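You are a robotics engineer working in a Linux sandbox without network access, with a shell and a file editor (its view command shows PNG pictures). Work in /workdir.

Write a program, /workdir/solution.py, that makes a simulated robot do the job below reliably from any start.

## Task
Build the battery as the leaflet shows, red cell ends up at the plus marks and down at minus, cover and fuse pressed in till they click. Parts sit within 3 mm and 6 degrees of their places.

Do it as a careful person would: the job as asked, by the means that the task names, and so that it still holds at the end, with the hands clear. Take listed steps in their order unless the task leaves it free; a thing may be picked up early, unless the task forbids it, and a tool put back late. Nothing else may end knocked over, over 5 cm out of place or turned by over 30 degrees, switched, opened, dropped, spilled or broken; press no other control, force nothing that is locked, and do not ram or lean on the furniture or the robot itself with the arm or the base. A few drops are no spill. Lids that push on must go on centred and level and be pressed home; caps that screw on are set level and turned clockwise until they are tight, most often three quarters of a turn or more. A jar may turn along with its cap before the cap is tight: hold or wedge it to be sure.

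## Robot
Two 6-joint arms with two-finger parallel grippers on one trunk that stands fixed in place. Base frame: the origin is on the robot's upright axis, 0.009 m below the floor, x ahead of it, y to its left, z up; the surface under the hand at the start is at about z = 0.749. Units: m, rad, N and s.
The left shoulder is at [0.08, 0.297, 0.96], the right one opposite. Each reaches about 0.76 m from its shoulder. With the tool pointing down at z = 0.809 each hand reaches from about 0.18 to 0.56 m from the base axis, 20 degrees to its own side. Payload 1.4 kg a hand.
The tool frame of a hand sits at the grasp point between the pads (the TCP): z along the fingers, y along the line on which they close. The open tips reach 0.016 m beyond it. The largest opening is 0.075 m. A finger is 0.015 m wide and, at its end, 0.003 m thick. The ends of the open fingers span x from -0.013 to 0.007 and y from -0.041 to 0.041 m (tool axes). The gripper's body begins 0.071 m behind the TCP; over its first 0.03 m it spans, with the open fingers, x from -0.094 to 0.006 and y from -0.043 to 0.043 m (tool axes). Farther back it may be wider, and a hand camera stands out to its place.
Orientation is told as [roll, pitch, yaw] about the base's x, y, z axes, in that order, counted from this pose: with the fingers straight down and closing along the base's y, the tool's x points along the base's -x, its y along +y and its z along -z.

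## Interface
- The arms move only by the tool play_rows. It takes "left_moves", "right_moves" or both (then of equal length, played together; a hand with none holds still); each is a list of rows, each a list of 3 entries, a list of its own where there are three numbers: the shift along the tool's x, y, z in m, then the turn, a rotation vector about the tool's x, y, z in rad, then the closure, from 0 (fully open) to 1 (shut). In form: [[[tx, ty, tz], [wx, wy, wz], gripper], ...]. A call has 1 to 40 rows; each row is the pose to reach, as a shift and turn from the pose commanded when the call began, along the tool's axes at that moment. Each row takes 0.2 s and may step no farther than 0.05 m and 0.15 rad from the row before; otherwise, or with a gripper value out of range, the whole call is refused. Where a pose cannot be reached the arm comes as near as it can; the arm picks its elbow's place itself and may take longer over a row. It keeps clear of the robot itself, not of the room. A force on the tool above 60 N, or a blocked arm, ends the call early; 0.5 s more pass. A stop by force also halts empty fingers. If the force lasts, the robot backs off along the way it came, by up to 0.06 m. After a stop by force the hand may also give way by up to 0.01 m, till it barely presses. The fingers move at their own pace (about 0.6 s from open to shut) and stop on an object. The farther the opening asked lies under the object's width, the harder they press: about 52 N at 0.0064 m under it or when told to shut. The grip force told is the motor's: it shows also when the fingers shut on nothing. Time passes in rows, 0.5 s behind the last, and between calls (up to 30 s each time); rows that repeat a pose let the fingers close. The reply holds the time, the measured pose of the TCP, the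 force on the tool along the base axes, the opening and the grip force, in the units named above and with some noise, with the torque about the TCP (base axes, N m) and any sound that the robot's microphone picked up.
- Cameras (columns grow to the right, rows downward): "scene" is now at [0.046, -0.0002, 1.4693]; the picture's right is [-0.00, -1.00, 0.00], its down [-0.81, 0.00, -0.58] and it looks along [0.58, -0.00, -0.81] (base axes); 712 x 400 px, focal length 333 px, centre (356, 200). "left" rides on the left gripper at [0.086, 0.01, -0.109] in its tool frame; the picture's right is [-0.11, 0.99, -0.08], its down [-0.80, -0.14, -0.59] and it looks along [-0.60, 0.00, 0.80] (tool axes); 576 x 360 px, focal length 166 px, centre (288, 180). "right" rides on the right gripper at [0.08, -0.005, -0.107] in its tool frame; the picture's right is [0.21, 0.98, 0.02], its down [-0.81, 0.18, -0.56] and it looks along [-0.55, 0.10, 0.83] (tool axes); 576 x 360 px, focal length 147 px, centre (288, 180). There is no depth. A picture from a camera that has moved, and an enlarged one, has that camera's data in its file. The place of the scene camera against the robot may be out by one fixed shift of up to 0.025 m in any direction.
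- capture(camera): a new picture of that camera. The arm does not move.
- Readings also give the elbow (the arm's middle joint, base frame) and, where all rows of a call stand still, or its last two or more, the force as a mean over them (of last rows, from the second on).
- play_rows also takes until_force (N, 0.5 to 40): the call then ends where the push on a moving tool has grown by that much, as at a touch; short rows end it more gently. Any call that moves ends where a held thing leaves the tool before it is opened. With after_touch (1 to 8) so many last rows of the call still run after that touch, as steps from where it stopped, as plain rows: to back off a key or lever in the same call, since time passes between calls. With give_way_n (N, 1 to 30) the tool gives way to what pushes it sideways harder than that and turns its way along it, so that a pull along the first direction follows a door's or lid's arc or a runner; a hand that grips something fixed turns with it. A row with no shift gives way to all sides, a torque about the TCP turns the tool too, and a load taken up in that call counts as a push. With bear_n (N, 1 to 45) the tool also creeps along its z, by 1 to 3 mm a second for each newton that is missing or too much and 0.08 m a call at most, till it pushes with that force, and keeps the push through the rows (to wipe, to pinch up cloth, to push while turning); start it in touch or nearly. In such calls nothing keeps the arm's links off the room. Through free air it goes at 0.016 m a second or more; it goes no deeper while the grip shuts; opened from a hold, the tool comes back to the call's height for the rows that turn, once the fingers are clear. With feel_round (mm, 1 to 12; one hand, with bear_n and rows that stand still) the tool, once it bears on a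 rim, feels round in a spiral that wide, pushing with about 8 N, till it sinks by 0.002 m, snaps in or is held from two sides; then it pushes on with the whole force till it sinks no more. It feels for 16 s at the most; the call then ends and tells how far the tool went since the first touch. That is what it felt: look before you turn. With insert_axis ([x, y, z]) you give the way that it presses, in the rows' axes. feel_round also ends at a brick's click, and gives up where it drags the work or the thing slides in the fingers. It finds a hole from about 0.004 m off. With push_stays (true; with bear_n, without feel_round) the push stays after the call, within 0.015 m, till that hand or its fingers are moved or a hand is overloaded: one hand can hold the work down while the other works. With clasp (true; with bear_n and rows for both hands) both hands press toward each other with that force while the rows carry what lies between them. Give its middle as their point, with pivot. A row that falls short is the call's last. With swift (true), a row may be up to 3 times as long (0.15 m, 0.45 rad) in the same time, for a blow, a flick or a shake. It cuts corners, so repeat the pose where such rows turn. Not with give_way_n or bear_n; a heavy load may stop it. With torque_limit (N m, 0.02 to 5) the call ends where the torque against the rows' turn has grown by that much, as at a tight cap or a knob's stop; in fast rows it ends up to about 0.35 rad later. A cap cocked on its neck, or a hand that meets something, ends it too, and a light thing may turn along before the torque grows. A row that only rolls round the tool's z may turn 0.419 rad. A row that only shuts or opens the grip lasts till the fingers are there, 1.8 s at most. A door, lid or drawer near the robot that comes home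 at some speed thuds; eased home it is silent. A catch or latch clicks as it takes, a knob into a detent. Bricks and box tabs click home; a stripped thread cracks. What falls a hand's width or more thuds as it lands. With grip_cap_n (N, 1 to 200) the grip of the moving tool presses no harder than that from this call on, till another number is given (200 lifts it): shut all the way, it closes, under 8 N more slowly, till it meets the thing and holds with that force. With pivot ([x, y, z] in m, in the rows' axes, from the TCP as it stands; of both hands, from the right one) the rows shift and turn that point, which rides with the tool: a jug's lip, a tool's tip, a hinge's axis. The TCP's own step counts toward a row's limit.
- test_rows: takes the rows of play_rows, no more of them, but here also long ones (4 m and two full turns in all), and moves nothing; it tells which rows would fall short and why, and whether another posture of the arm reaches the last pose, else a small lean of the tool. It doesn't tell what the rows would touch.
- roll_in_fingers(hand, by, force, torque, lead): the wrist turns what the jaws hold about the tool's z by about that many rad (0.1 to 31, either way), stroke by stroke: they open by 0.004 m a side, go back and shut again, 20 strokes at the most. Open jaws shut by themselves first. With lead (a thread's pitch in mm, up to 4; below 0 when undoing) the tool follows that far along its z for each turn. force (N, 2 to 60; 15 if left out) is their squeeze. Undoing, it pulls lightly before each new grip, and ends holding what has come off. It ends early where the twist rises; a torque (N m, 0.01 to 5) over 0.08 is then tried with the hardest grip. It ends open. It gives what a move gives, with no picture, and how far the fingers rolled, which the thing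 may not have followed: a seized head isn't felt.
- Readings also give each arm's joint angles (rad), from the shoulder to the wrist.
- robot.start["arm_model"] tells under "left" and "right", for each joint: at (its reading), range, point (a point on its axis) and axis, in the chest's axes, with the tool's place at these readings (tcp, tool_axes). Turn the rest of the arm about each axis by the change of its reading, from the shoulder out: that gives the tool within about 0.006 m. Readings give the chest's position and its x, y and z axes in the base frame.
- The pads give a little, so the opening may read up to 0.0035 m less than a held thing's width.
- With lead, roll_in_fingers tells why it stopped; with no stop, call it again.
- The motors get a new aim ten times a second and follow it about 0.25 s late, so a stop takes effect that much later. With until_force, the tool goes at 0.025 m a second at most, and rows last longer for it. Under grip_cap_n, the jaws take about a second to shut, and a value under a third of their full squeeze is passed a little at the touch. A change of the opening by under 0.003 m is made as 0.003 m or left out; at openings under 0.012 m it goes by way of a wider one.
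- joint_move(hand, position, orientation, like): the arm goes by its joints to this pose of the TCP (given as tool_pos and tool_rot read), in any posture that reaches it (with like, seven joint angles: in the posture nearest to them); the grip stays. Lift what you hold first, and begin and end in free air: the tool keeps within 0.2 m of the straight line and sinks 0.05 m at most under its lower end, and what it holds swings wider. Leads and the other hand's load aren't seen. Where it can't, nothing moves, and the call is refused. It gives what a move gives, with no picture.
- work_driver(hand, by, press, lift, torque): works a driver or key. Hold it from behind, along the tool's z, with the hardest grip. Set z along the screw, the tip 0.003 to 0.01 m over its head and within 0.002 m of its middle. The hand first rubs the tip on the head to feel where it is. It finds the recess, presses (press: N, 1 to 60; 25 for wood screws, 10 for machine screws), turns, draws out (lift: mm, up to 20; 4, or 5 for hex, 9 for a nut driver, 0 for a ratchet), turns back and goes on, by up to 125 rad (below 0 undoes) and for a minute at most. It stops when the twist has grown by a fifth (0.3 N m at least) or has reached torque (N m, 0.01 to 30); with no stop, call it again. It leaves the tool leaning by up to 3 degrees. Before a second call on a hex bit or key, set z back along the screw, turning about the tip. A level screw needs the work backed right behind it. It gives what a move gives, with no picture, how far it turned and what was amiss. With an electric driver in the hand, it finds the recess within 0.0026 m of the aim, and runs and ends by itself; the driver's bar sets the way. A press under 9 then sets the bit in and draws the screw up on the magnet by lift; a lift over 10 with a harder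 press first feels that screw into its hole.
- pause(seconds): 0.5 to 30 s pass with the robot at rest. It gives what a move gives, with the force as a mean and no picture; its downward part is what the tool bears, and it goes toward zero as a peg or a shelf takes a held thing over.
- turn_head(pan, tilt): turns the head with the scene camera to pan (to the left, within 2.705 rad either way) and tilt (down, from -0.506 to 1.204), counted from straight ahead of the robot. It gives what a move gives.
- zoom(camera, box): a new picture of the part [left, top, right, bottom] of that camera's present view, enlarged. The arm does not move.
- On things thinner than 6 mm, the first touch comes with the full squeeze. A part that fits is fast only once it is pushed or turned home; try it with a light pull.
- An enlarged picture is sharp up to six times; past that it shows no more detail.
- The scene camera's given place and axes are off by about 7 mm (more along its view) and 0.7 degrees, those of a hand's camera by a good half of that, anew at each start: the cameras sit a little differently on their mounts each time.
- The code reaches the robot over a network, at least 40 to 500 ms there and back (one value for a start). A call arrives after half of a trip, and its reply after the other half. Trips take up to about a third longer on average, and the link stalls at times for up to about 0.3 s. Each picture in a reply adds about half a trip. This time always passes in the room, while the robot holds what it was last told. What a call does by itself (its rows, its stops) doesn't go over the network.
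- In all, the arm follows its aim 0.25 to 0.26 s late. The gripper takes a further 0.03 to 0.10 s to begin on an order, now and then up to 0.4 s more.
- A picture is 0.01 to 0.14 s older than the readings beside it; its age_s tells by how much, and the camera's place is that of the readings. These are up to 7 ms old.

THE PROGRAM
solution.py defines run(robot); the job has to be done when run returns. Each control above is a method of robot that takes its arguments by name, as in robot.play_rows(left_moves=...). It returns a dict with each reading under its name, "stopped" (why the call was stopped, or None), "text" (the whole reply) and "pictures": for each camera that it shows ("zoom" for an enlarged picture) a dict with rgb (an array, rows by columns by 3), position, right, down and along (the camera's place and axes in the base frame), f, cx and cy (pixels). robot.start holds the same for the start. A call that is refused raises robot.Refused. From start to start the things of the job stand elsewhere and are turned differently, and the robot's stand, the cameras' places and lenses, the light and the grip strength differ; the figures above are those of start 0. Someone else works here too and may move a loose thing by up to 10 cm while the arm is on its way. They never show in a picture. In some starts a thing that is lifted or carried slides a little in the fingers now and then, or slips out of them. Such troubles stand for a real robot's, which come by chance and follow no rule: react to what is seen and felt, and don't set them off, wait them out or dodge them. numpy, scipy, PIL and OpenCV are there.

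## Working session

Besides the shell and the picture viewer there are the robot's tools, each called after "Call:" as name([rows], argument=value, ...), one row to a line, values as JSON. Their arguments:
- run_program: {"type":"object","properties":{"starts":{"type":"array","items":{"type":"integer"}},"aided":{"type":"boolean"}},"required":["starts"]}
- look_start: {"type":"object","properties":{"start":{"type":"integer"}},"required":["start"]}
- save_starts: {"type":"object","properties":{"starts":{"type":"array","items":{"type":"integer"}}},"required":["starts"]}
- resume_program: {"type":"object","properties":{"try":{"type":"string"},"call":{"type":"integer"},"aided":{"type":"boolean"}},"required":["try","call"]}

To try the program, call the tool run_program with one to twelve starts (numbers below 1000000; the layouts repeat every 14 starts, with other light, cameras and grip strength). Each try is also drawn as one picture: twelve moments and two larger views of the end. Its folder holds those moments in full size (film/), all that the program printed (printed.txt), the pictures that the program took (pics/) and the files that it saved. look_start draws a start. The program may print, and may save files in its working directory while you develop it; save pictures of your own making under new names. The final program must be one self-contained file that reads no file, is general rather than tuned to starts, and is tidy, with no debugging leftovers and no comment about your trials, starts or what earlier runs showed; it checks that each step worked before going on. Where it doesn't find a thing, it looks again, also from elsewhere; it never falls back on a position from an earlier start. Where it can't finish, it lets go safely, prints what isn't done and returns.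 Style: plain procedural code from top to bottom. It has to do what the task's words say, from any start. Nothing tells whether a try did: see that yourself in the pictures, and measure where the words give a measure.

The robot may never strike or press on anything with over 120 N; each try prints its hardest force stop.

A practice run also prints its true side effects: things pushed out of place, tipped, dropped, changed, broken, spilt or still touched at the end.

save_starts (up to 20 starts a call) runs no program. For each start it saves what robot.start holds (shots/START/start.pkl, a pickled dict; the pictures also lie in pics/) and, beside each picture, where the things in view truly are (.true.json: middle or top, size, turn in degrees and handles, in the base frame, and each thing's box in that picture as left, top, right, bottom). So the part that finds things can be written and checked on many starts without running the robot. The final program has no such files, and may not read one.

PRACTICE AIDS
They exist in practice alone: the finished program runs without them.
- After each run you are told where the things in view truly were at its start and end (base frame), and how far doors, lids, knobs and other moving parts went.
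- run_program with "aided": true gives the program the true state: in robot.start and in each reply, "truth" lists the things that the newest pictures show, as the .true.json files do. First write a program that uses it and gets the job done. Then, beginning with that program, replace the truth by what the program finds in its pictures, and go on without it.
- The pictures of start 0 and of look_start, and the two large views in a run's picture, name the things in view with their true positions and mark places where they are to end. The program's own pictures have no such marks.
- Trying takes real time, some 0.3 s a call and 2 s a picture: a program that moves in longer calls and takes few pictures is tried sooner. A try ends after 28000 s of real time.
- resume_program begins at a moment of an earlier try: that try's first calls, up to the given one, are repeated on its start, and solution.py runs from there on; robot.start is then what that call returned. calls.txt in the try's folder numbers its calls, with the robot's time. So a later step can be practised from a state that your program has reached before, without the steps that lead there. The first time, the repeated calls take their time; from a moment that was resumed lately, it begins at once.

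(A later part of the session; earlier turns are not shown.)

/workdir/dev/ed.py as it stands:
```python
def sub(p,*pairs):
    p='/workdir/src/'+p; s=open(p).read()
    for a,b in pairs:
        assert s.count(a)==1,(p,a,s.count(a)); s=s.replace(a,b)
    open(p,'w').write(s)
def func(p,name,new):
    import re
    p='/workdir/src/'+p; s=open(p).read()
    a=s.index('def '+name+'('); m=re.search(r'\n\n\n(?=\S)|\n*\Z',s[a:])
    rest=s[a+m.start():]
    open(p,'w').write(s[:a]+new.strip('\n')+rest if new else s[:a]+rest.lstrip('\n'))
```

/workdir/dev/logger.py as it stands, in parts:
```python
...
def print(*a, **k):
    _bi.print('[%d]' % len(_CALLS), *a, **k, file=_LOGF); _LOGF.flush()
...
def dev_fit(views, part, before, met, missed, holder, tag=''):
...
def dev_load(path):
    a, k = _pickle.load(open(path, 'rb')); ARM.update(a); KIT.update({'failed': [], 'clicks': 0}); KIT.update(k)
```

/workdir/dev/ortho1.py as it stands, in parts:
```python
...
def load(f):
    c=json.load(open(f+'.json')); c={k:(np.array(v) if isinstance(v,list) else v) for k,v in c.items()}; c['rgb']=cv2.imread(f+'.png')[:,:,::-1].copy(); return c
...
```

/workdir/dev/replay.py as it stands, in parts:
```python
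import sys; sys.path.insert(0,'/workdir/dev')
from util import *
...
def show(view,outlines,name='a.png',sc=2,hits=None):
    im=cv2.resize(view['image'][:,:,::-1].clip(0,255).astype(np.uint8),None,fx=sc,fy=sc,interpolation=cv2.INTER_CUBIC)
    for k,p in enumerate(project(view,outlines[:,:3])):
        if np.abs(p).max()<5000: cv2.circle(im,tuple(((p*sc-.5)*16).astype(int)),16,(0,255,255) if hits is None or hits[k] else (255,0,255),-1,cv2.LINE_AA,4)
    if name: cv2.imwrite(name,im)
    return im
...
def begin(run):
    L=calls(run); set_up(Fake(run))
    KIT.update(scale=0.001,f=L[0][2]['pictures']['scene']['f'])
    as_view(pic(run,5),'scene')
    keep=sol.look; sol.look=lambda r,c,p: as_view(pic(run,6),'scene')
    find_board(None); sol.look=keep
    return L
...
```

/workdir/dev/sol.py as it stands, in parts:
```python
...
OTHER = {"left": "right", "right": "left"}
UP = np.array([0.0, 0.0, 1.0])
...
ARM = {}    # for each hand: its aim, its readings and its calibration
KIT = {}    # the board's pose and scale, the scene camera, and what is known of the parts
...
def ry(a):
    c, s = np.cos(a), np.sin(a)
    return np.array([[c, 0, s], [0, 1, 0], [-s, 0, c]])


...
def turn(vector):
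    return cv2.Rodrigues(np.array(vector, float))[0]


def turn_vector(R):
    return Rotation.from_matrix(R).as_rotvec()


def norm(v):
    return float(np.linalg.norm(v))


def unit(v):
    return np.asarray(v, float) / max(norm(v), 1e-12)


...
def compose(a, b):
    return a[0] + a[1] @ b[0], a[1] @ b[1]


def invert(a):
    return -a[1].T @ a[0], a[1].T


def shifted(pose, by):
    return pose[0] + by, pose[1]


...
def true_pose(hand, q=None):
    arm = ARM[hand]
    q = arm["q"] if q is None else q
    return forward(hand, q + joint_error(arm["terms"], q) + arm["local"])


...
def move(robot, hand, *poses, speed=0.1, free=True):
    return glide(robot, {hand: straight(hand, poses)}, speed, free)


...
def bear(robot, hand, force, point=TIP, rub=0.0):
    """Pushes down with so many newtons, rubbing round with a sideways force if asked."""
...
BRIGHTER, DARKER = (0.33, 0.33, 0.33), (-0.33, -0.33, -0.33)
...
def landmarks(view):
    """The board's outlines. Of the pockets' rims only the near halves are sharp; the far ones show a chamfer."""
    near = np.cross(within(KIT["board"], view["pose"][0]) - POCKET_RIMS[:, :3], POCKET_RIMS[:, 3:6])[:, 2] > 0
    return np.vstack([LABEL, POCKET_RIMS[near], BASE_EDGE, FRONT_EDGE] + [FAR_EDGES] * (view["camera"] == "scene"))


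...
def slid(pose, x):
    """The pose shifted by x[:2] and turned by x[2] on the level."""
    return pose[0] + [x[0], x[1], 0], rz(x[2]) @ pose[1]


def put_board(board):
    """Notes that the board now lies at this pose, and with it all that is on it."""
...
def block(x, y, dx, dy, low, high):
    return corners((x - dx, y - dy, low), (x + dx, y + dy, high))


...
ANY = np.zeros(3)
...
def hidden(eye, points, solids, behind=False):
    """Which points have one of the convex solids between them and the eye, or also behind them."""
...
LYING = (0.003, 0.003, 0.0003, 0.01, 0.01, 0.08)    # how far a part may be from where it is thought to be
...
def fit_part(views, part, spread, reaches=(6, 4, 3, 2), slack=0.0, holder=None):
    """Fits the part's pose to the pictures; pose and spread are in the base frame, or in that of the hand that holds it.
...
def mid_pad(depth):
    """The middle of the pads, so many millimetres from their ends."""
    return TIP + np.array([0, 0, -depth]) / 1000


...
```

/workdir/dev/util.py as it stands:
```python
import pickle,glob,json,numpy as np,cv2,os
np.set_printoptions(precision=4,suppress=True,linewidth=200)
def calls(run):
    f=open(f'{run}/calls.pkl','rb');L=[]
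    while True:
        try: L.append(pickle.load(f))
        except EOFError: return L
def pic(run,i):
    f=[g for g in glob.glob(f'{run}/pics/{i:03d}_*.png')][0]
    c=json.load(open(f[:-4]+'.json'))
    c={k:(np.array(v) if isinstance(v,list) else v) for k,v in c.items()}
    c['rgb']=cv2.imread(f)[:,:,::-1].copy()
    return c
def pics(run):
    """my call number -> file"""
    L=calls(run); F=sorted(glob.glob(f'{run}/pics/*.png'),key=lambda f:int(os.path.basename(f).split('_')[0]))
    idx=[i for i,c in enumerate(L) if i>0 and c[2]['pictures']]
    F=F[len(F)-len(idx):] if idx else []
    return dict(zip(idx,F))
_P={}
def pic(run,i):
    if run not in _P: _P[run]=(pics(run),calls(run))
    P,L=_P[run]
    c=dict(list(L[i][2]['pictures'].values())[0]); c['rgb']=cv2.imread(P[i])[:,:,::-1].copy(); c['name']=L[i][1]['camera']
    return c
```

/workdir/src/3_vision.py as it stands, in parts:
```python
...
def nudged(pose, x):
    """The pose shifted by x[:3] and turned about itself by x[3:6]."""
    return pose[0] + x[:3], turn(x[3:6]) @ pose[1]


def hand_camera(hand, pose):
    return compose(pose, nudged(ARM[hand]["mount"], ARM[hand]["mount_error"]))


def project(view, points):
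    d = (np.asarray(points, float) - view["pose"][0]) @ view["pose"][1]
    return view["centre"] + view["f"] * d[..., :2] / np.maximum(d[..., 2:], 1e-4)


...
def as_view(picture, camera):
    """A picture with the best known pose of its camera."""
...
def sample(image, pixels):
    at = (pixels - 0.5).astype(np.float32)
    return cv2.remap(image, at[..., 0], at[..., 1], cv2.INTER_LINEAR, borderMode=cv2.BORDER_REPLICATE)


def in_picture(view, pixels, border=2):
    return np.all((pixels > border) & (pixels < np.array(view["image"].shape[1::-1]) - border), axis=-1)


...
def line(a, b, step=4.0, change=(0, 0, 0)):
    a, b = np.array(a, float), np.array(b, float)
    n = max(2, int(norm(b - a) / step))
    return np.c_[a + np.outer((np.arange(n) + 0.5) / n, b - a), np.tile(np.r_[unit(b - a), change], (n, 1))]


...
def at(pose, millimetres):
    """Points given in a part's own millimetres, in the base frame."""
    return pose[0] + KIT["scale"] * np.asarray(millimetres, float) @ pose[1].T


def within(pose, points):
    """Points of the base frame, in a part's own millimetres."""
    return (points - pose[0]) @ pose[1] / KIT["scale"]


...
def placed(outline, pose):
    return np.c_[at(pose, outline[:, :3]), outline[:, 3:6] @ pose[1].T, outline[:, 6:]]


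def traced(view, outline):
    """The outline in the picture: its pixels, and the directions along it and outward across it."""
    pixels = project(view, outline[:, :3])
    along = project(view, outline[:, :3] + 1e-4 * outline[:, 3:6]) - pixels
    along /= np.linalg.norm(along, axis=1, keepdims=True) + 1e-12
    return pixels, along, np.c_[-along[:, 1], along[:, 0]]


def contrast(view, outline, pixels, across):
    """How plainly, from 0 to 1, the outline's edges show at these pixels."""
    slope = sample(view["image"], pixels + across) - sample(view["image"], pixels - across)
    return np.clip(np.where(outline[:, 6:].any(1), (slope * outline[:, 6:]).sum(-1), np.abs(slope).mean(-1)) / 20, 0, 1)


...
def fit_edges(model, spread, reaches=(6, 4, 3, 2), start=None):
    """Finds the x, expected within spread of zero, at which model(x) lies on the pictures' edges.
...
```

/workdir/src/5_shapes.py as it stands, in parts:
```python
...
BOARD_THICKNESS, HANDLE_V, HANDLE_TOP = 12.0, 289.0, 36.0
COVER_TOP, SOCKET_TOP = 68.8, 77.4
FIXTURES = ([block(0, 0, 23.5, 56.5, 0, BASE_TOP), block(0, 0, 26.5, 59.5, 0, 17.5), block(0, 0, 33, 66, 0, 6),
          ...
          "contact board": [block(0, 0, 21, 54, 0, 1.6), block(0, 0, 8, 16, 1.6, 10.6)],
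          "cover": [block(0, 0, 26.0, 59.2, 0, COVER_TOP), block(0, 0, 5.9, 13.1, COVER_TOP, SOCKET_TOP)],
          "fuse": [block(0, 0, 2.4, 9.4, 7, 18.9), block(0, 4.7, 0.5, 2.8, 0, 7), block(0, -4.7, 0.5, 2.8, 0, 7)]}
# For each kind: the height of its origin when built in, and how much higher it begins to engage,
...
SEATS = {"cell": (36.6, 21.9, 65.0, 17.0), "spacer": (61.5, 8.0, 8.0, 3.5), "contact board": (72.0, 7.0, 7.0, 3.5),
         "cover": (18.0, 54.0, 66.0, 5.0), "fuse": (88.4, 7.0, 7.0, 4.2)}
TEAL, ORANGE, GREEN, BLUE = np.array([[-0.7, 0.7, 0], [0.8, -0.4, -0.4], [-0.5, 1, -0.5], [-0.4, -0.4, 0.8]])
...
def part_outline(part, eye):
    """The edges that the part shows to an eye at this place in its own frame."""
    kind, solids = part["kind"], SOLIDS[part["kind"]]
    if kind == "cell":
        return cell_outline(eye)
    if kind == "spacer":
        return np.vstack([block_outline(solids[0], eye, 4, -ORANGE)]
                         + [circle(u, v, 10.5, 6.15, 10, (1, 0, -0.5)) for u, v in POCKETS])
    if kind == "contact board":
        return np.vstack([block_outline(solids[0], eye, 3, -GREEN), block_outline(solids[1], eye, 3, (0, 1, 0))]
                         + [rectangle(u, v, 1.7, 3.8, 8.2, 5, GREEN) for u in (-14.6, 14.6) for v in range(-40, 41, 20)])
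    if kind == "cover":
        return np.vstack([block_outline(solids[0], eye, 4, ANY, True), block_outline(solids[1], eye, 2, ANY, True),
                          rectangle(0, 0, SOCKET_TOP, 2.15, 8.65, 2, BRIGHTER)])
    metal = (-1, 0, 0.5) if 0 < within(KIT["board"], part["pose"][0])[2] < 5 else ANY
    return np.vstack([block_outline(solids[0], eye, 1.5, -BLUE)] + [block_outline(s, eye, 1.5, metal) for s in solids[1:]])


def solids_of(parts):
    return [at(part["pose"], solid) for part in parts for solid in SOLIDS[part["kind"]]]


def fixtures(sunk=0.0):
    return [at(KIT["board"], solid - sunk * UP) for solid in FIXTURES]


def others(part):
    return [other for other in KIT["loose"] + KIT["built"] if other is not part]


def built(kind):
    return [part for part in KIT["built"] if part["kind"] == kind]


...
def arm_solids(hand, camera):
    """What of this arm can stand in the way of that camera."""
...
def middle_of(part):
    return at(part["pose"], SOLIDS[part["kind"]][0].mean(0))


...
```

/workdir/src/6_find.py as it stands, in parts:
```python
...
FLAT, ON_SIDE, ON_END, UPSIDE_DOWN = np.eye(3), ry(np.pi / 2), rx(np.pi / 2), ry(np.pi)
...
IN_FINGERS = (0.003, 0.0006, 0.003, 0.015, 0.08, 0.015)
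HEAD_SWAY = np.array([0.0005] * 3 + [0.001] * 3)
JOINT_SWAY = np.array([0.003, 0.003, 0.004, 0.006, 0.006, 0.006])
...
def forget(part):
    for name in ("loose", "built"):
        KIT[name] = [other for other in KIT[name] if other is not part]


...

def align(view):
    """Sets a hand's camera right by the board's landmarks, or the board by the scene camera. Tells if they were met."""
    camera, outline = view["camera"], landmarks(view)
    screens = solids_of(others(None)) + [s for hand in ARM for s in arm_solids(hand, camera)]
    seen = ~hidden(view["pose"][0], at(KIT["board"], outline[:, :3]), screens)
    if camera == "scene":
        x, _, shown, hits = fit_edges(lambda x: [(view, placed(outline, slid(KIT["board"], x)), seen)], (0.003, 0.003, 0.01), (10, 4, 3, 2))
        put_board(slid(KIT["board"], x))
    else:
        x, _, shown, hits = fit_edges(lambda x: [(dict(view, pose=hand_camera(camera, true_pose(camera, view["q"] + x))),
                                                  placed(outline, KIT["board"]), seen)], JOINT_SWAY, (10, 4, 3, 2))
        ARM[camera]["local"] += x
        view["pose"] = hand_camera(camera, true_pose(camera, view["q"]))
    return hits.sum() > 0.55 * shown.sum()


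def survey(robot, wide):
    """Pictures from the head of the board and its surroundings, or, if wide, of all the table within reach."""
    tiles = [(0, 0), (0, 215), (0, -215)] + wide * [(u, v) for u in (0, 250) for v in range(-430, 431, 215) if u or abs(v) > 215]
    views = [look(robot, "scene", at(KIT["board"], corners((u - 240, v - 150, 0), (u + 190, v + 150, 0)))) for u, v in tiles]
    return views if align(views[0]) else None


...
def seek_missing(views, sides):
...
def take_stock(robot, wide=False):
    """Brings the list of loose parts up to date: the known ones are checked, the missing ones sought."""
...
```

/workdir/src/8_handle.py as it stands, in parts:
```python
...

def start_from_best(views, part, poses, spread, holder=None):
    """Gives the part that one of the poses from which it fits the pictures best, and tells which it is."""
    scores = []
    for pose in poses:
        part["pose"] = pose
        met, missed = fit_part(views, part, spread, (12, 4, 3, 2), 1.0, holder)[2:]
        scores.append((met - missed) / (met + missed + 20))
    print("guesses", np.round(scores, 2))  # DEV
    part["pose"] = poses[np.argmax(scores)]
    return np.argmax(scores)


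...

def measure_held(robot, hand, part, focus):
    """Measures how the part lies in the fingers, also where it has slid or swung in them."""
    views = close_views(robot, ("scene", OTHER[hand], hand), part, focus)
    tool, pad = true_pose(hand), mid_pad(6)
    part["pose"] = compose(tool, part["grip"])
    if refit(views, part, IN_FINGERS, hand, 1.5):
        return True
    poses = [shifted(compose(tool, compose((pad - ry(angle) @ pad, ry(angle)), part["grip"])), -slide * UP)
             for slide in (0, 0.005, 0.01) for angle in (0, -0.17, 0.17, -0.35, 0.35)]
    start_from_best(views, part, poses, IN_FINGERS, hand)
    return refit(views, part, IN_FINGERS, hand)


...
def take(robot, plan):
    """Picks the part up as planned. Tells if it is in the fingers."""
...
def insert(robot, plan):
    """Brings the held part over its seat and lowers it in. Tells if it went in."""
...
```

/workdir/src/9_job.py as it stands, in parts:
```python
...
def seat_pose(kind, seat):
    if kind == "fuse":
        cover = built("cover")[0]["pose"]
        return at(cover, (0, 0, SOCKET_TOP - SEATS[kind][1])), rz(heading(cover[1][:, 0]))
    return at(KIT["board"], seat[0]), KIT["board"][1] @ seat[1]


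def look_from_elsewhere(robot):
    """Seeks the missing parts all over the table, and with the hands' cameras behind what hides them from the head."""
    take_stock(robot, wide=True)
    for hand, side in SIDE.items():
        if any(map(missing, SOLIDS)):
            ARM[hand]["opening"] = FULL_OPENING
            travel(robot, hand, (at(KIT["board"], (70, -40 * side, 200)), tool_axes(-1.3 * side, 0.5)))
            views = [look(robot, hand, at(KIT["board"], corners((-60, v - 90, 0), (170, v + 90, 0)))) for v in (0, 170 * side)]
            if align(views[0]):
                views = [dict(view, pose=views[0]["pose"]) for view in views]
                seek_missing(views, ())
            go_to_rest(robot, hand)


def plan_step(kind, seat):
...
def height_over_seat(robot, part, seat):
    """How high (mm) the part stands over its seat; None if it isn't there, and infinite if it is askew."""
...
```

```bash
cd /workdir && grep -v "glide\|slide" runs/018_start0/log.txt | cut -c1-170 | sed 's/\(trim [a-z]* [0-9.]*\).*/\1/'
```

```text
[3] fit cover s205/233 s134/134 l190/263 l221/221 r217/263 r224/226 moved [-1.   0.6  0. ] [0.2 1.  0.2] [-3.  3.  7. -8. -9. -8.]
[3] SEATED cover [-1.   0.6  0. ] 1.0
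[4] STATE 13
[7] PLAN fuse right 8.3 False 0 3 0.02 [-101. -143.    1.] [-106. -246.    2.]
[10] guesses [ 0.37 -0.11]
[10] fit fuse s0/0 s106/110 r55/72 r31/33 moved [-1.9  2.   0.3] [-0.4 -0.3  0.2] [-4.  1.  0. -1.  0. 11.]
[11] trim right 2.82
[12] trim right 1.86
[13] trim right 0.27
[14] at grasp [ 0.6 -0.2 -0.1]
[15] gripped 0.0187 0.0195 [ 0.2  0.1 -0.2]
[20] fit fuse s23/45 s22/23 l7/17 l286/338 r46/66 r9/10 moved [-1.2  2.3  5.5] [-0.5  9.1  0.3] grip change [ 1.3 -0.3 -3.6] [ 4. -5. -2.  8. -9.  2.]
[20] guesses [ 0.13 -0.02  0.07 -0.01 -0.14 -0.11 -0.05 -0.22 -0.14 -0.21 -0.21 -0.11 -0.2  -0.29 -0.15]
[20] fit fuse s20/38 s22/23 l3/28 l289/338 r37/54 r9/9 moved [ 0.7 -0.   0.8] [-1.1  7.3  0. ] grip change [-0.2 -0.2 -0.7] [-1.  1.  0. -1.  2. -2.]
[25] STATE 13
[28] PLAN fuse right 5.4 True 0.003 1 0.02 [-108. -246.    2.] [ 0.  1. 88.]
[31] guesses [0.23 0.07]
[31] fit fuse s48/75 s30/30 r49/74 r7/9 moved [-0.8 -0.2  0.4] [-0.5 -0.   0.2] [-1. -5. -5.  8.  4. -1.]
[32] trim right 5.21
[33] trim right 0.47
[34] at grasp [-0.3 -1.  -3.5]
[35] gripped 0.0187 0.0195 [-0.  -0.3 -3.4]
[41] fit fuse s0/0 s35/48 l6/63 l117/193 r43/75 r116/165 moved [ 4.6  0.7 -2.9] [ 0.7  2.2 -0.5] grip change [-3.   0.3  5.7] [ 0. -4.  4.  2.  3. 13.]
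[41] guesses [-0.24 -0.16 -0.25 -0.19 -0.06 -0.21 -0.13 -0.6  -0.14 -0.56 -0.61 -0.62 -0.59 -0.56 -0.61]
[41] fit fuse s0/0 s35/48 l12/58 l123/193 r53/74 r115/165 moved [ 6.4  0.8 -0.9] [  1.3 -18.   -0.6] grip change [-1.   0.2  2.2] [ 0. -4.  5.  2.  3. 13.]
[45] fit fuse s0/0 s42/60 l7/54 l130/191 r45/64 r100/161 moved [-1.9 -0.4  0.1] [-0.5  3.4  0.2] grip change [ 0.7 -0.1 -1.4] [-0. -6.  3.  9. -0. 12.]
[45] guesses [-0.05 -0.18 -0.16 -0.12 -0.07 -0.44  0.06 -0.43  0.08 -0.32 -0.45 -0.5  -0.58 -0.51 -0.61]
[45] fit fuse s0/0 s42/60 l21/44 l128/191 r34/55 r101/161 moved [-3.7 -0.6  0.7] [-0.2  4.4  1.2] grip change [-0.9 -0.   0.8] [-0. -6.  3.  8. -1. 12.]
[45] trim right 0.53
[46] trim right 0.67
[47] trim right 0.57
[50] fit fuse s0/0 s43/61 l19/44 l136/188 r37/54 r109/163 moved [-1.8  0.1 -0.7] [-0.4  2.9 -0. ] grip change [ 0.8 -0.1 -1. ] [ 2. -5.  3.  7.  1. 10.]
[50] guesses [ 0.18 -0.12  0.26 -0.22  0.26 -0.49 -0.08 -0.24 -0.26 -0.43 -0.47 -0.32 -0.56 -0.48 -0.58]
[50] fit fuse s0/0 s43/61 l27/45 l137/190 r49/63 r109/163 moved [0.7 0.2 2.2] [-0.9 -7.  -0.3] grip change [ 2.8 -0.4 -3.7] [ 2. -5.  3.  8.  1. 10.]
[50] trim right 4.63
[51] trim right 0.14
[54] fit fuse s0/0 s41/58 l23/45 l145/193 r41/60 r108/163 moved [-0.4  0.9 -0.3] [ 0.1 -0.7  0.5] grip change [ 0.   0.1 -0.1] [ 3. -3.  3.  5. -1.  8.]
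[54] trim right 1.32
[55] trim right 0.41
[56] entering [-0.9 -0.   0.3]
[57] lowered 0 [-3.3 -1.3 -5.8] 0.003
[58] lowered 3 [-2.2 -1.1 -5.7] 0.003
[59] lowered 6 [-0.4 -0.7 -3.5] 0.003
[60] let go True 0.0187
[67] fit fuse s41/48 s192/228 l44/53 l164/220 r39/53 r259/297 moved [-0.2  1.   4.9] [ 4.9  1.6 -0.9] [-2.  2.  7. -7. -7. -4.]
[67] SEATED fuse [-0.2  1.   4.7] 5.1
[70] fit fuse s43/51 s168/205 r46/47 r120/181 moved [-0.4  0.2  0.4] [1.1 1.3 0.7] [-0. -2.  2.  1.  3. -1.]
[71] trim right 0.95
[72] trim right 1.08
[73] trim right 0.36
[75] press 5 [-0.5 -0.6 -0.2] [-2.3 -0.9  1.2]
[76] press 10 [-0.3 -0.3  0.4] [-2.4 -2.   5.6]
[77] press 15 [ 0.1 -0.2  1. ] [-1.5 -1.3 11. ]
[78] press 20 [0.6 0.2 2.4] [-2.2 -1.3 17.4]
[79] press 25 [0.9 0.2 3.3] [-0.5 -0.4 23.3]
[80] press 30 [0.3 3.1 6.5] [-0.9 -1.4 26.3]
[81] press 35 [ 1.5  3.6 11.3] [-1.9 -1.4 30.2]
[82] press 40 [ 1.3  3.5 12. ] [-1.8 -1.4 37.8]
[83] press 45 [ 1.7  3.1 12.9] [-2.6 -1.7 40.4]
[84] pressed 50 1 -0.9961946980917455
[90] fit fuse s38/44 s188/222 l27/44 l173/237 r44/44 r221/266 moved [-0.  -0.4  0.2] [-0.6  0.3  0.5] [-2.  3.  7. -6. -9. -6.]
[90] SEATED fuse [-0.  -0.3  0.2] 0.7
[90] []
[125] board 0.9924812030075187
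[125] BOARD [-3.2 -1.9  0.8] [0.  0.  0.3]
```

```bash
cd /workdir && cat > fits.py <<'EOF'
import sys,cv2,numpy as np
R='runs/'+sys.argv[1]+'/'
ims=[cv2.imread(R+f'fit{int(n):03d}.jpg') for n in sys.argv[2:]]
W=max(i.shape[1] for i in ims)
cv2.imwrite('a.png',np.vstack([np.pad(i,((0,0),(0,W-i.shape[1]),(0,0))) for i in ims]))
EOF
python3 - <<'EOF'
import cv2,numpy as np
R='/workdir/runs/018_start0/'
def crop(n,k):
    im=cv2.imread(R+f'fit{n:03d}.jpg')[:,576*k:576*(k+1)]
    return cv2.resize(im[100:300,188:388],None,fx=2.2,fy=2.2,interpolation=cv2.INTER_CUBIC)
cv2.imwrite('/workdir/a.png',np.vstack([np.hstack([crop(20,0),crop(20,2),crop(31,0),crop(31,1)]),np.hstack([crop(45,1),crop(45,2),crop(54,1),crop(54,2)])]))
EOF
```

```text
(no output)
```

View /workdir/a.png

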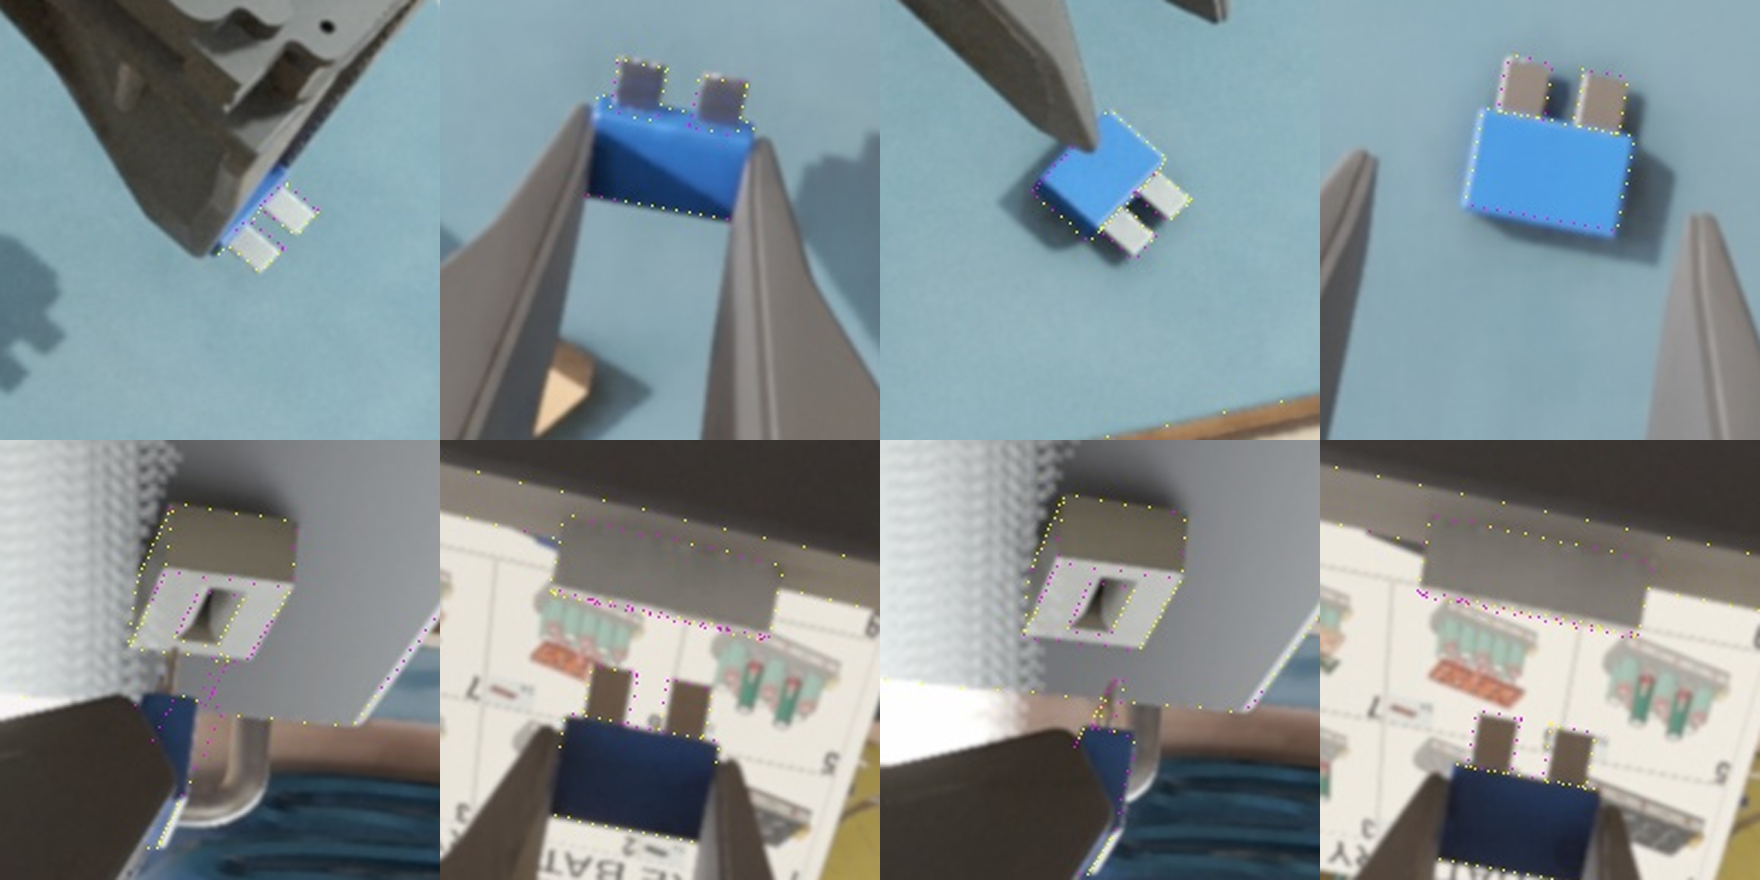

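```bash
cd /workdir && sed -i "s/    as_view(pic(run,5),'scene')/    KIT['camera']=camera_pose(pic(run,5))/" dev/replay.py && cat > dev/x.py <<'EOF'
from replay import *
run='runs/018_start0'
a,k=pickle.load(open(run+'/state025.pkl','rb'));ARM.update(a);KIT.update(k)
cover=KIT['built'][-1]
V=pickle.load(open('runs/016_start0/views.pkl','rb'))
V+= [as_view(pic(run,i),pic(run,i)['name']) for i in (40,53,54,70)]
names='sx sy top slotx sloty ctop cx cy'.split(); d0=np.array([6.2,13.2,77.4,1.7,8.5,68.8,26,59.2])
def outl(d,eye,n):
    o=[]
    sx,sy,top,ax,ay,ct,cx,cy=d
    def L(a,b,n,c=ANY): 
        a,b=np.array(a,float),np.array(b,float); return line(a,b,norm(b-a)/(n+.5),c)
    def rect(x,y,z,n,m,c): return np.vstack([L((x,-y,z),(x,y,z),m,c),L((x,y,z),(-x,y,z),n,c),L((-x,y,z),(-x,-y,z),m,c),L((-x,-y,z),(x,-y,z),n,c)])
    o=[rect(sx,sy,top,8,16,ANY),rect(sx,sy,ct,8,16,ANY),rect(ax,ay,top,3,12,BRIGHTER),rect(cx,cy,68.8,10,24,ANY)]+[L((i*sx,j*sy,ct),(i*sx,j*sy,top),6) for i in(-1,1) for j in (-1,1)]
    return np.vstack(o)
S=[block(0,0,5.7,12.8,68,77),block(0,0,25.5,58.5,0,68)]
seen=[~hidden(v['pose'][0],at(cover['pose'],outl(d0,0,0)[:,:3]),[at(cover['pose'],s) for s in S]) for v in V]
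def model(x):
    o=placed(outl(d0+x[:8],0,0),cover['pose'])
    return [(dict(v,pose=nudged(v['pose'],y)),o,s) for v,y,s in zip(V,x[8:].reshape(-1,6),seen)]
x,C,sh,h=fit_edges(model,np.r_[[.5]*6,.3,.3,np.tile([.0005]*3+[.004]*3,len(V))],(25,12,6,4,4,3,3))
print(dict(zip(names,(d0+x[:8]).round(2))),h.sum(),sh.sum()); print((x[8:].reshape(-1,6)*1000).round(1))
ims=[];n=0
for v,o,s in model(x):
    im=show(v,o[s],None,2,h[n:n+len(o)][s]); n+=len(o); c=(project(v,at(cover['pose'],(0,0,75)))*2).astype(int)
    ims.append(cv2.getRectSubPix(im,(440,400),tuple(map(float,c))))
cv2.imwrite('a.png',np.vstack([np.hstack(ims[:3]),np.hstack(ims[4:])]))
# fuse, lying, from pictures 10 and 31
f=[p for p in KIT['loose'] if p['kind']=='fuse'][0]
out=[]
for i in (30,31):
    v=as_view(pic(run,i),pic(run,i)['name'])
    pose=fit_part([v],f,LYING,(30,8,4,3))[0]
    y,z=np.meshgrid(np.arange(-13,13,.05),np.arange(-3,23,.05))
    for xx in (0.4,2.5):
        im=sample(v['image'],project(v,at(pose,np.stack([0*y+xx*np.sign(pose[1][2,0]),y,z],-1))))[:,:,::-1].astype(np.uint8).copy()
        for t in range(-12,13,2): im[::4,(t+13)*20]=(0,0,255) if t%10==0 else (0,0,0)
        for t in range(-2,23,2): im[(t+3)*20,::4]=(0,0,255) if t%10==0 else (0,0,0)
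        out.append(im)
cv2.imwrite('b.png',np.hstack([out[0],out[2],out[3]]))
EOF
python3 dev/x.py
```

```text
{'sx': np.float64(6.08), 'sy': np.float64(13.13), 'top': np.float64(76.9), 'slotx': np.float64(2.15), 'sloty': np.float64(9.16), 'ctop': np.float64(68.9), 'cx': np.float64(25.81), 'cy': np.float64(58.48)} 954 1238
[[-0.4 -0.4 -0.5  1.  -0.6 -3.2]
 [ 0.7  0.3 -0.1 -3.2  1.8  4.4]
 [ 0.5 -0.7 -0.  -3.8  0.3 -1.1]
 [ 0.7 -0.4  1.  -0.1 -5.4 12. ]
 [ 0.8 -0.3  0.7 -1.1 -4.6 12.1]
 [-1.1  0.2 -0.2  3.7  4.8  2.2]
 [-0.1 -0.3  0.3 -4.1 -0.8 -1.5]]
```

View /workdir/a.png

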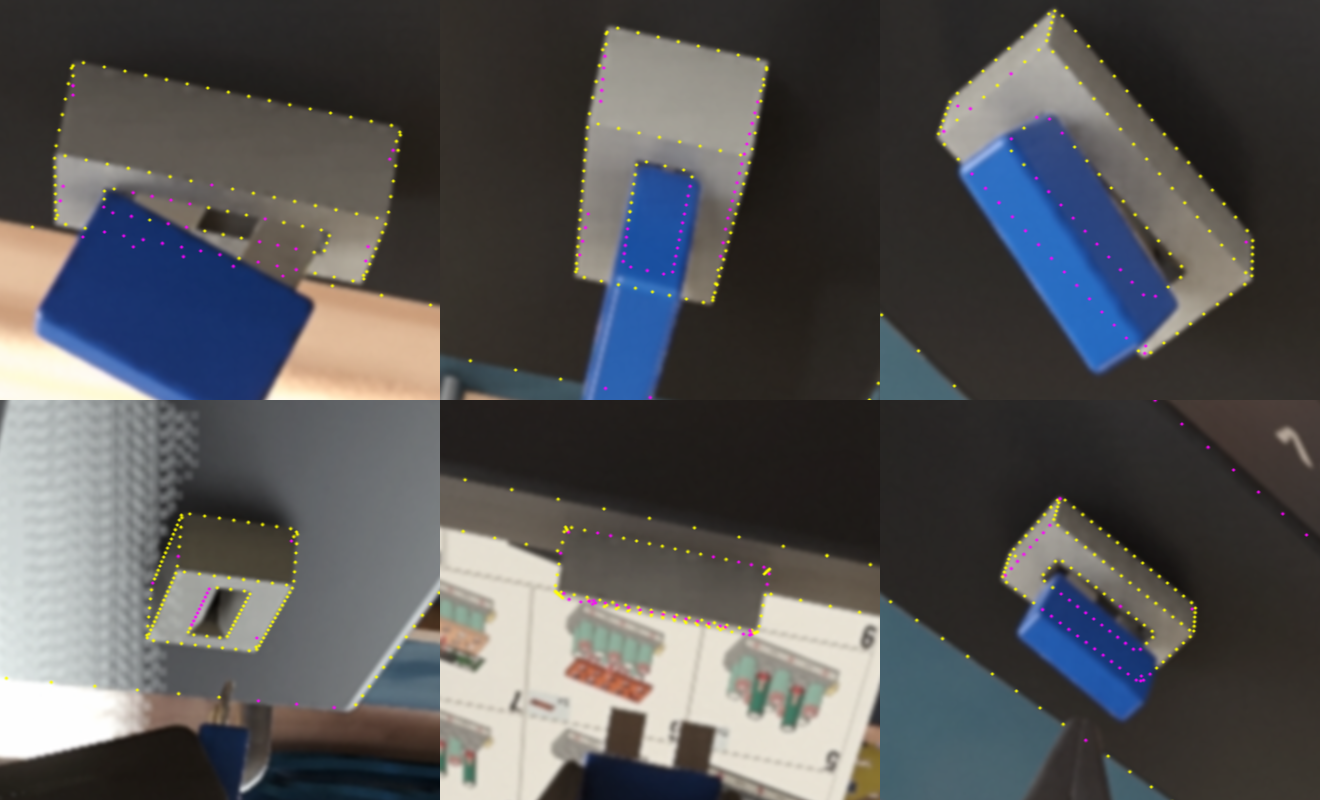

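View /workdir/b.png

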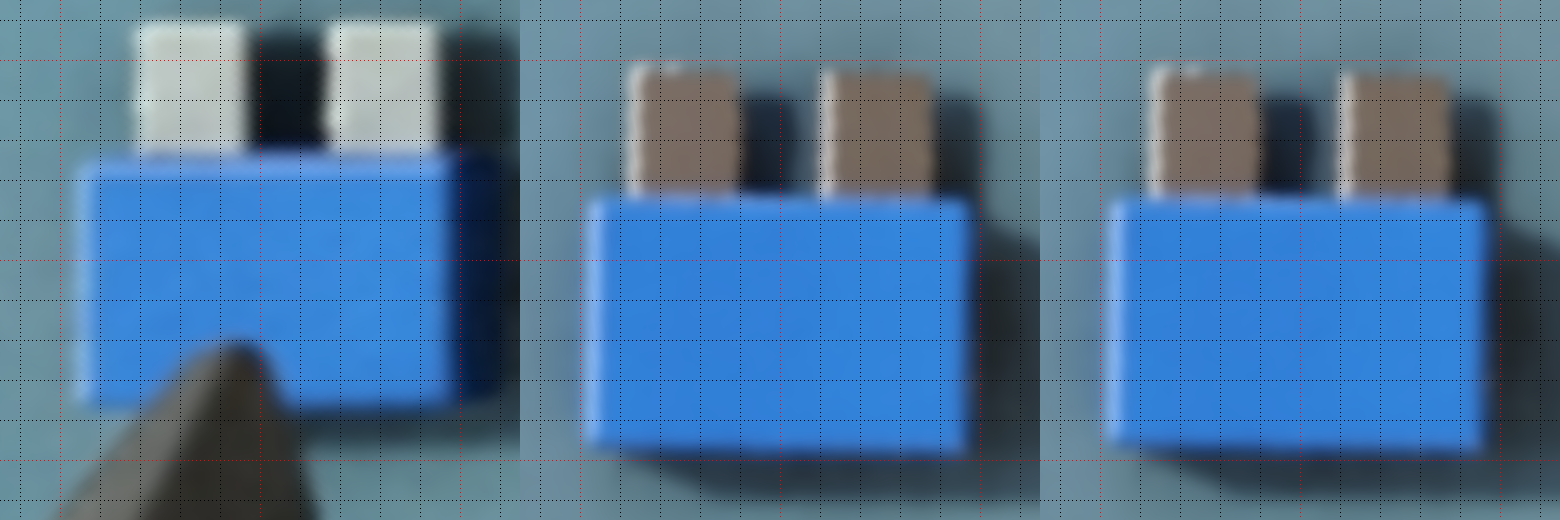

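```bash
cd /workdir && python3 - <<'EOF'
import sys; sys.path.insert(0,'/workdir/dev')
from ed import *
sub('5_shapes.py',('68.8, 77.4','68.8, 76.9'),('block(0, 0, 5.9, 13.1,','block(0, 0, 6.05, 13.1,'),('2.15, 8.65','2.0, 9.0'),
 ('block(0, 0, 2.4, 9.4, 7, 18.9), block(0, 4.7, 0.5, 2.8, 0, 7), block(0, -4.7, 0.5, 2.8, 0, 7)','block(0, 0, 2.3, 9.4, 7, 18.9), block(0, 4.8, 0.45, 2.6, 0, 7), block(0, -4.8, 0.45, 2.6, 0, 7)'),
 ('"fuse": (88.4,','"fuse": (87.9,'))
func('6_find.py','fit_part','''
def screens(view, parts):
    return fixtures(sunk=1.5) + solids_of(parts) + [solid for hand in ARM for solid in arm_solids(hand, view["camera"])]


def visible_outline(view, part):
    outline = part_outline(part, within(part["pose"], view["pose"][0]))
    return outline, ~hidden(view["pose"][0], at(part["pose"], outline[:, :3]), screens(view, others(part) + [part]))


def visible_marks(view, part=None):
    """The outlines by which a camera is set right: the board's landmarks, and the cover once it is on."""
    eye = view["pose"][0]
    outline = np.vstack([placed(landmarks(view), KIT["board"])]
                        + [placed(part_outline(cover, within(cover["pose"], eye)), cover["pose"]) for cover in built("cover")])
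    return outline, ~hidden(eye, outline[:, :3], screens(view, others(part) + [part] * bool(part)))


def fit_part(views, part, spread, reaches=(6, 4, 3, 2), slack=False, holder=None):
    """Fits the part's pose to the pictures; pose and spread are in the base frame, or in that of the hand that holds it.

    With slack, the cameras are set right as well. Gives the pose, the corrections of the arms' joints, and the
    numbers of the part's outline points that were met and missed. The holder's own camera doesn't judge the distance.
    """
    pieces = []
    for k, view in enumerate(views):
        pieces += [(k, True, *visible_outline(view, part))] + ([(k, False, *visible_marks(view, part))] if slack else [])
    grip = holder and compose(invert(true_pose(holder)), part["pose"])

    def model(x):
        pose, moved, farther = nudged(part["pose"], x), list(views), np.zeros((len(views), 3))
        for k, y in enumerate(x[7:].reshape(-1, 6)):
            camera = views[k]["camera"]
            if camera == "scene":
                moved[k] = dict(views[k], pose=nudged(views[k]["pose"], y))
                continue
            tool = true_pose(camera, views[k]["q"] + y)
            moved[k] = dict(views[k], pose=hand_camera(camera, tool))
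            if camera == holder:
                pose = compose(tool, compose((x[:3], turn(x[3:6])), grip))
                farther[k] = x[6] * unit(middle_of(part) - views[k]["pose"][0])
        return [(moved[k], placed(outline, shifted(pose, farther[k])) if own else outline, seen) for k, own, outline, seen in pieces]

    sways = [HEAD_SWAY if view["camera"] == "scene" else JOINT_SWAY for view in views if slack]
    x, _, shown, hits = fit_edges(model, np.concatenate([spread, [0.01], *sways]), reaches)
    own = np.concatenate([np.full(len(outline), own) for _, own, outline, _ in pieces])
    pose = compose((x[:3], turn(x[3:6])), grip) if holder else nudged(part["pose"], x)
    corrections = {view["camera"]: y for view, y in zip(views, x[7:].reshape(-1, 6)) if view["camera"] in ARM}
    return pose, corrections, (hits & own).sum(), (shown & own & ~hits).sum()
''')
func('6_find.py','align','''
def align_board(view):
    """Follows a small shift of the board in a picture from the head. Tells if its landmarks were met."""
    outline = landmarks(view)
    seen = visible_marks(view)[1][:len(outline)]
    x, _, shown, hits = fit_edges(lambda x: [(view, placed(outline, slid(KIT["board"], x)), seen)], (0.003, 0.003, 0.01), (10, 4, 3, 2))
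    put_board(slid(KIT["board"], x))
    return hits.sum() > 0.55 * shown.sum()


def correct_arm(view, correction):
    hand = view["camera"]
    ARM[hand]["local"] = ARM[hand]["local"] + correction
    view["pose"] = hand_camera(hand, true_pose(hand, view["q"]))


def align_hand(view):
    """Sets a hand's camera right by what it sees of the board."""
    hand, marks = view["camera"], visible_marks(view)
    correct_arm(view, fit_edges(lambda x: [(dict(view, pose=hand_camera(hand, true_pose(hand, view["q"] + x))), *marks)],
                                JOINT_SWAY, (12, 4, 3, 2))[0])
''')
sub('6_find.py',('if align(views[0]) else','if align_board(views[0]) else'),('        align(view)\n','        align_hand(view)\n'))
sub('9_job.py',('''            if align(views[0]):
                views = [dict(view, pose=views[0]["pose"]) for view in views]
                seek_missing(views, ())
''','''            align_hand(views[0])
            seek_missing([dict(view, pose=views[0]["pose"]) for view in views], ())
'''))
func('8_handle.py','refit','''
def refit(views, part, spread, holder=None, odds=0.8, reach=12):
    """Brings the part's pose and the arms' calibration into line with the pictures. Tells if the part is there."""
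    before = part["pose"], {hand: arm["local"] for hand, arm in ARM.items()}
    from_hands = [view for view in views if view["camera"] in ARM]
    for reaches in ((reach, 5, 4), (4, 3, 2, 2)):
        pose, corrections, met, missed = fit_part(views, part, spread, reaches, True, holder)
        for view in from_hands:
            correct_arm(view, corrections[view["camera"]])
        part["pose"] = compose(true_pose(holder), pose) if holder else pose
    dev_fit(views, part, before, met, missed, holder)  # DEV
    if met < max(20, odds * missed):
        part["pose"] = before[0]
        for view in from_hands:
            correct_arm(view, before[1][view["camera"]] - ARM[view["camera"]]["local"])
        return False
    if holder:
        part["grip"] = pose
    return True
''')
func('8_handle.py','start_from_best','''
def start_from_best(views, part, poses, spread):
    """Gives the part that one of the poses from which it fits the pictures best, and tells which it is."""
    scores = []
    for pose in poses:
        part["pose"] = pose
        met, missed = fit_part(views, part, spread, (14, 4, 3, 3), True)[2:]
        scores.append((met - missed) / (met + missed + 20))
    print("guesses", np.round(scores, 2))  # DEV
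    part["pose"] = poses[np.argmax(scores)]
    return np.argmax(scores)
''')
func('8_handle.py','measure_held','''
def likeliest_grip(views, hand, part):
    """Tries all the ways in which the part may have slid and swung between the pads."""
    tool, pad = true_pose(hand), mid_pad(6)
    step, swing = (0.0005, 0.06) if part["kind"] == "fuse" else (0.001, 0.025)
    slides = step * np.array([(x, 0, z) for x in range(-14, 15) for z in range(-14, 15)])
    outlines, found = [], []
    for view in views:
        outline, seen = visible_outline(view, part)
        outline = outline[seen & in_picture(view, project(view, at(part["pose"], outline[:, :3])))]
        outlines += [(view, outline[::1 + len(outline) // 90])] * (len(outline) > 0)
    for angle in swing * np.arange(-12, 13):
        grip = compose((pad - ry(angle) @ pad, ry(angle)), part["grip"])
        scores = -np.linalg.norm(slides, axis=1) / step - abs(angle) / swing
        for view, outline in outlines:
            outline = placed(outline, compose(tool, grip))
            across = traced(view, outline)[2] * max(1, 0.8 * step * view["f"] / norm(view["pose"][0] - tool[0]))
            scores += contrast(view, outline, project(view, outline[:, :3] + (slides @ tool[1].T)[:, None]), across).sum(1)
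        found.append((scores.max(), shifted(grip, slides[scores.argmax()])))
    grip = max(found, key=lambda f: f[0])[1]
    print("slid", ((compose(grip, invert(part["grip"]))[0] + (grip[1] @ part["grip"][1].T - np.eye(3)) @ pad) * 1000).round(1), np.degrees(turn_vector(grip[1] @ part["grip"][1].T)[1]).round(1))  # DEV
    return grip


def measure_held(robot, hand, part, focus):
    """Measures how the part lies in the fingers. Tells if it was seen there."""
    views = close_views(robot, ("scene", OTHER[hand], hand), part, focus)
    for view in views[1:]:
        part["pose"] = compose(true_pose(hand), part["grip"])
        align_hand(view)
    part["pose"] = compose(true_pose(hand), likeliest_grip(views, hand, part))
    return refit(views, part, IN_FINGERS, hand, reach=5)
''')
s=open('/workdir/dev/logger.py').read()
s+='''import sys as _sys
_close_views = close_views
def close_views(robot, cameras, part, point):
    views = _close_views(robot, cameras, part, point)
    _pickle.dump((_sys._getframe(1).f_code.co_name, ARM, {k: v for k, v in KIT.items() if k not in ('last_fit', 'near_views')}, part, [dict(v, image=None) for v in views]), open('case%03d.pkl' % len(_CALLS), 'wb'))
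    return views
'''
open('/workdir/dev/logger.py','w').write(s)
open('/workdir/dev/replay.py','a').write('''def case(run,n):
    who,a,k,part,V=pickle.load(open(f'{run}/case{n:03d}.pkl','rb'));ARM.update(a);KIT.clear();KIT.update(k)
    for i,v in enumerate(V): v['image']=cv2.GaussianBlur(pic(run,n-len(V)+1+i)['rgb'].astype(np.float32),(0,0),.8)
    return who,part,V
''')
EOF
cat > dev/e8run.py <<'EOF'

def run(robot):
    dev_load('/workdir/runs/018_start0/state025.pkl')
    cover = KIT["built"].pop(); KIT["loose"].append(cover)
    height_over_seat(robot, cover, seat_pose("cover", ((0,0,18), FLAT)))
    forget(cover); KIT["built"].append(cover)
    take_stock(robot)
    plan = plan_step("fuse", None)
    hand = plan["hand"]
    take(robot, plan)
    for k in range(6):
        print("RESULT", insert(robot, plan))
        bear(robot, hand, 0)
        move(robot, hand, shifted(true_pose(hand), 0.02 * UP), speed=0.03, free=False)
        move(robot, hand, shifted(true_pose(hand), [0.02 * (k % 3 - 1), -0.05, 0.02]))
EOF
./build.sh dev/e8run.py
```

```text
(no output)
```

Call:
resume_program(try="018_start0", call=690)

```text
start 0: the program ran to its end; ended at 1483 s after 243 calls; force stops 0; side effects: pack fuse is still touched; pack board was pushed out of place; picture: runs/019_start0/film.png
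truly, at the start (base frame, m): battery cell middle [0.455, 0.061, 0.795], turned -118.0 degrees; battery cell middle [0.459, 0.144, 0.795], turned 114.0 degrees; battery cell middle [0.44, 0.176, 0.795], turned 150.0 degrees; battery cell middle [0.445, 0.28, 0.795], turned -72.0 degrees; battery cell middle [0.497, 0.063, 0.795], turned 76.0 degrees; battery cell middle [0.485, 0.19, 0.795], turned 96.0 degrees; battery cell middle [0.496, 0.226, 0.795], turned -162.0 degrees; battery cell middle [0.558, 0.103, 0.795], turned 46.0 degrees; battery cell middle [0.53, 0.146, 0.795], turned -35.0 degrees; battery cell middle [0.579, 0.21, 0.795], turned -20.0 degrees; cell spacer middle [0.608, -0.187, 0.779], turned 86.0 degrees; contact board middle [0.688, -0.174, 0.776], turned 103.0 degrees; battery cover middle [0.673, 0.205, 0.802], turned 95.0 degrees; blade fuse middle [0.501, -0.153, 0.764], turned -149.0 degrees; blue t-shirt middle [0.507, 0.489, 0.781], its own corners (two of the hem, then the upper outer ends) [[0.431, 0.472, 0.751], [0.501, 0.491, 0.751], [0.57, 0.395, 0.75], [0.444, 0.557, 0.75]], the middle of its top edge [0.594, 0.475, 0.754], 20% lying open; battery base middle [0.593, 0.003, 0.775], turned -83.0 degrees
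truly, at the end (base frame, m): battery cover middle [0.405, -0.023, 0.821], turned 97.0 degrees; blade fuse middle [0.425, -0.069, 0.925], turned 96.0 degrees; battery base middle [0.404, -0.018, 0.775], turned -83.0 degrees; battery kit board middle [0.404, -0.023, 0.774], turned -83.0 degrees; blue t-shirt middle [0.507, 0.489, 0.781], its own corners (two of the hem, then the upper outer ends) [[0.431, 0.472, 0.751], [0.501, 0.491, 0.751], [0.57, 0.395, 0.75], [0.444, 0.557, 0.75]], the middle of its top edge [0.594, 0.475, 0.754], 20% lying open
real s 879 cpu 22
```

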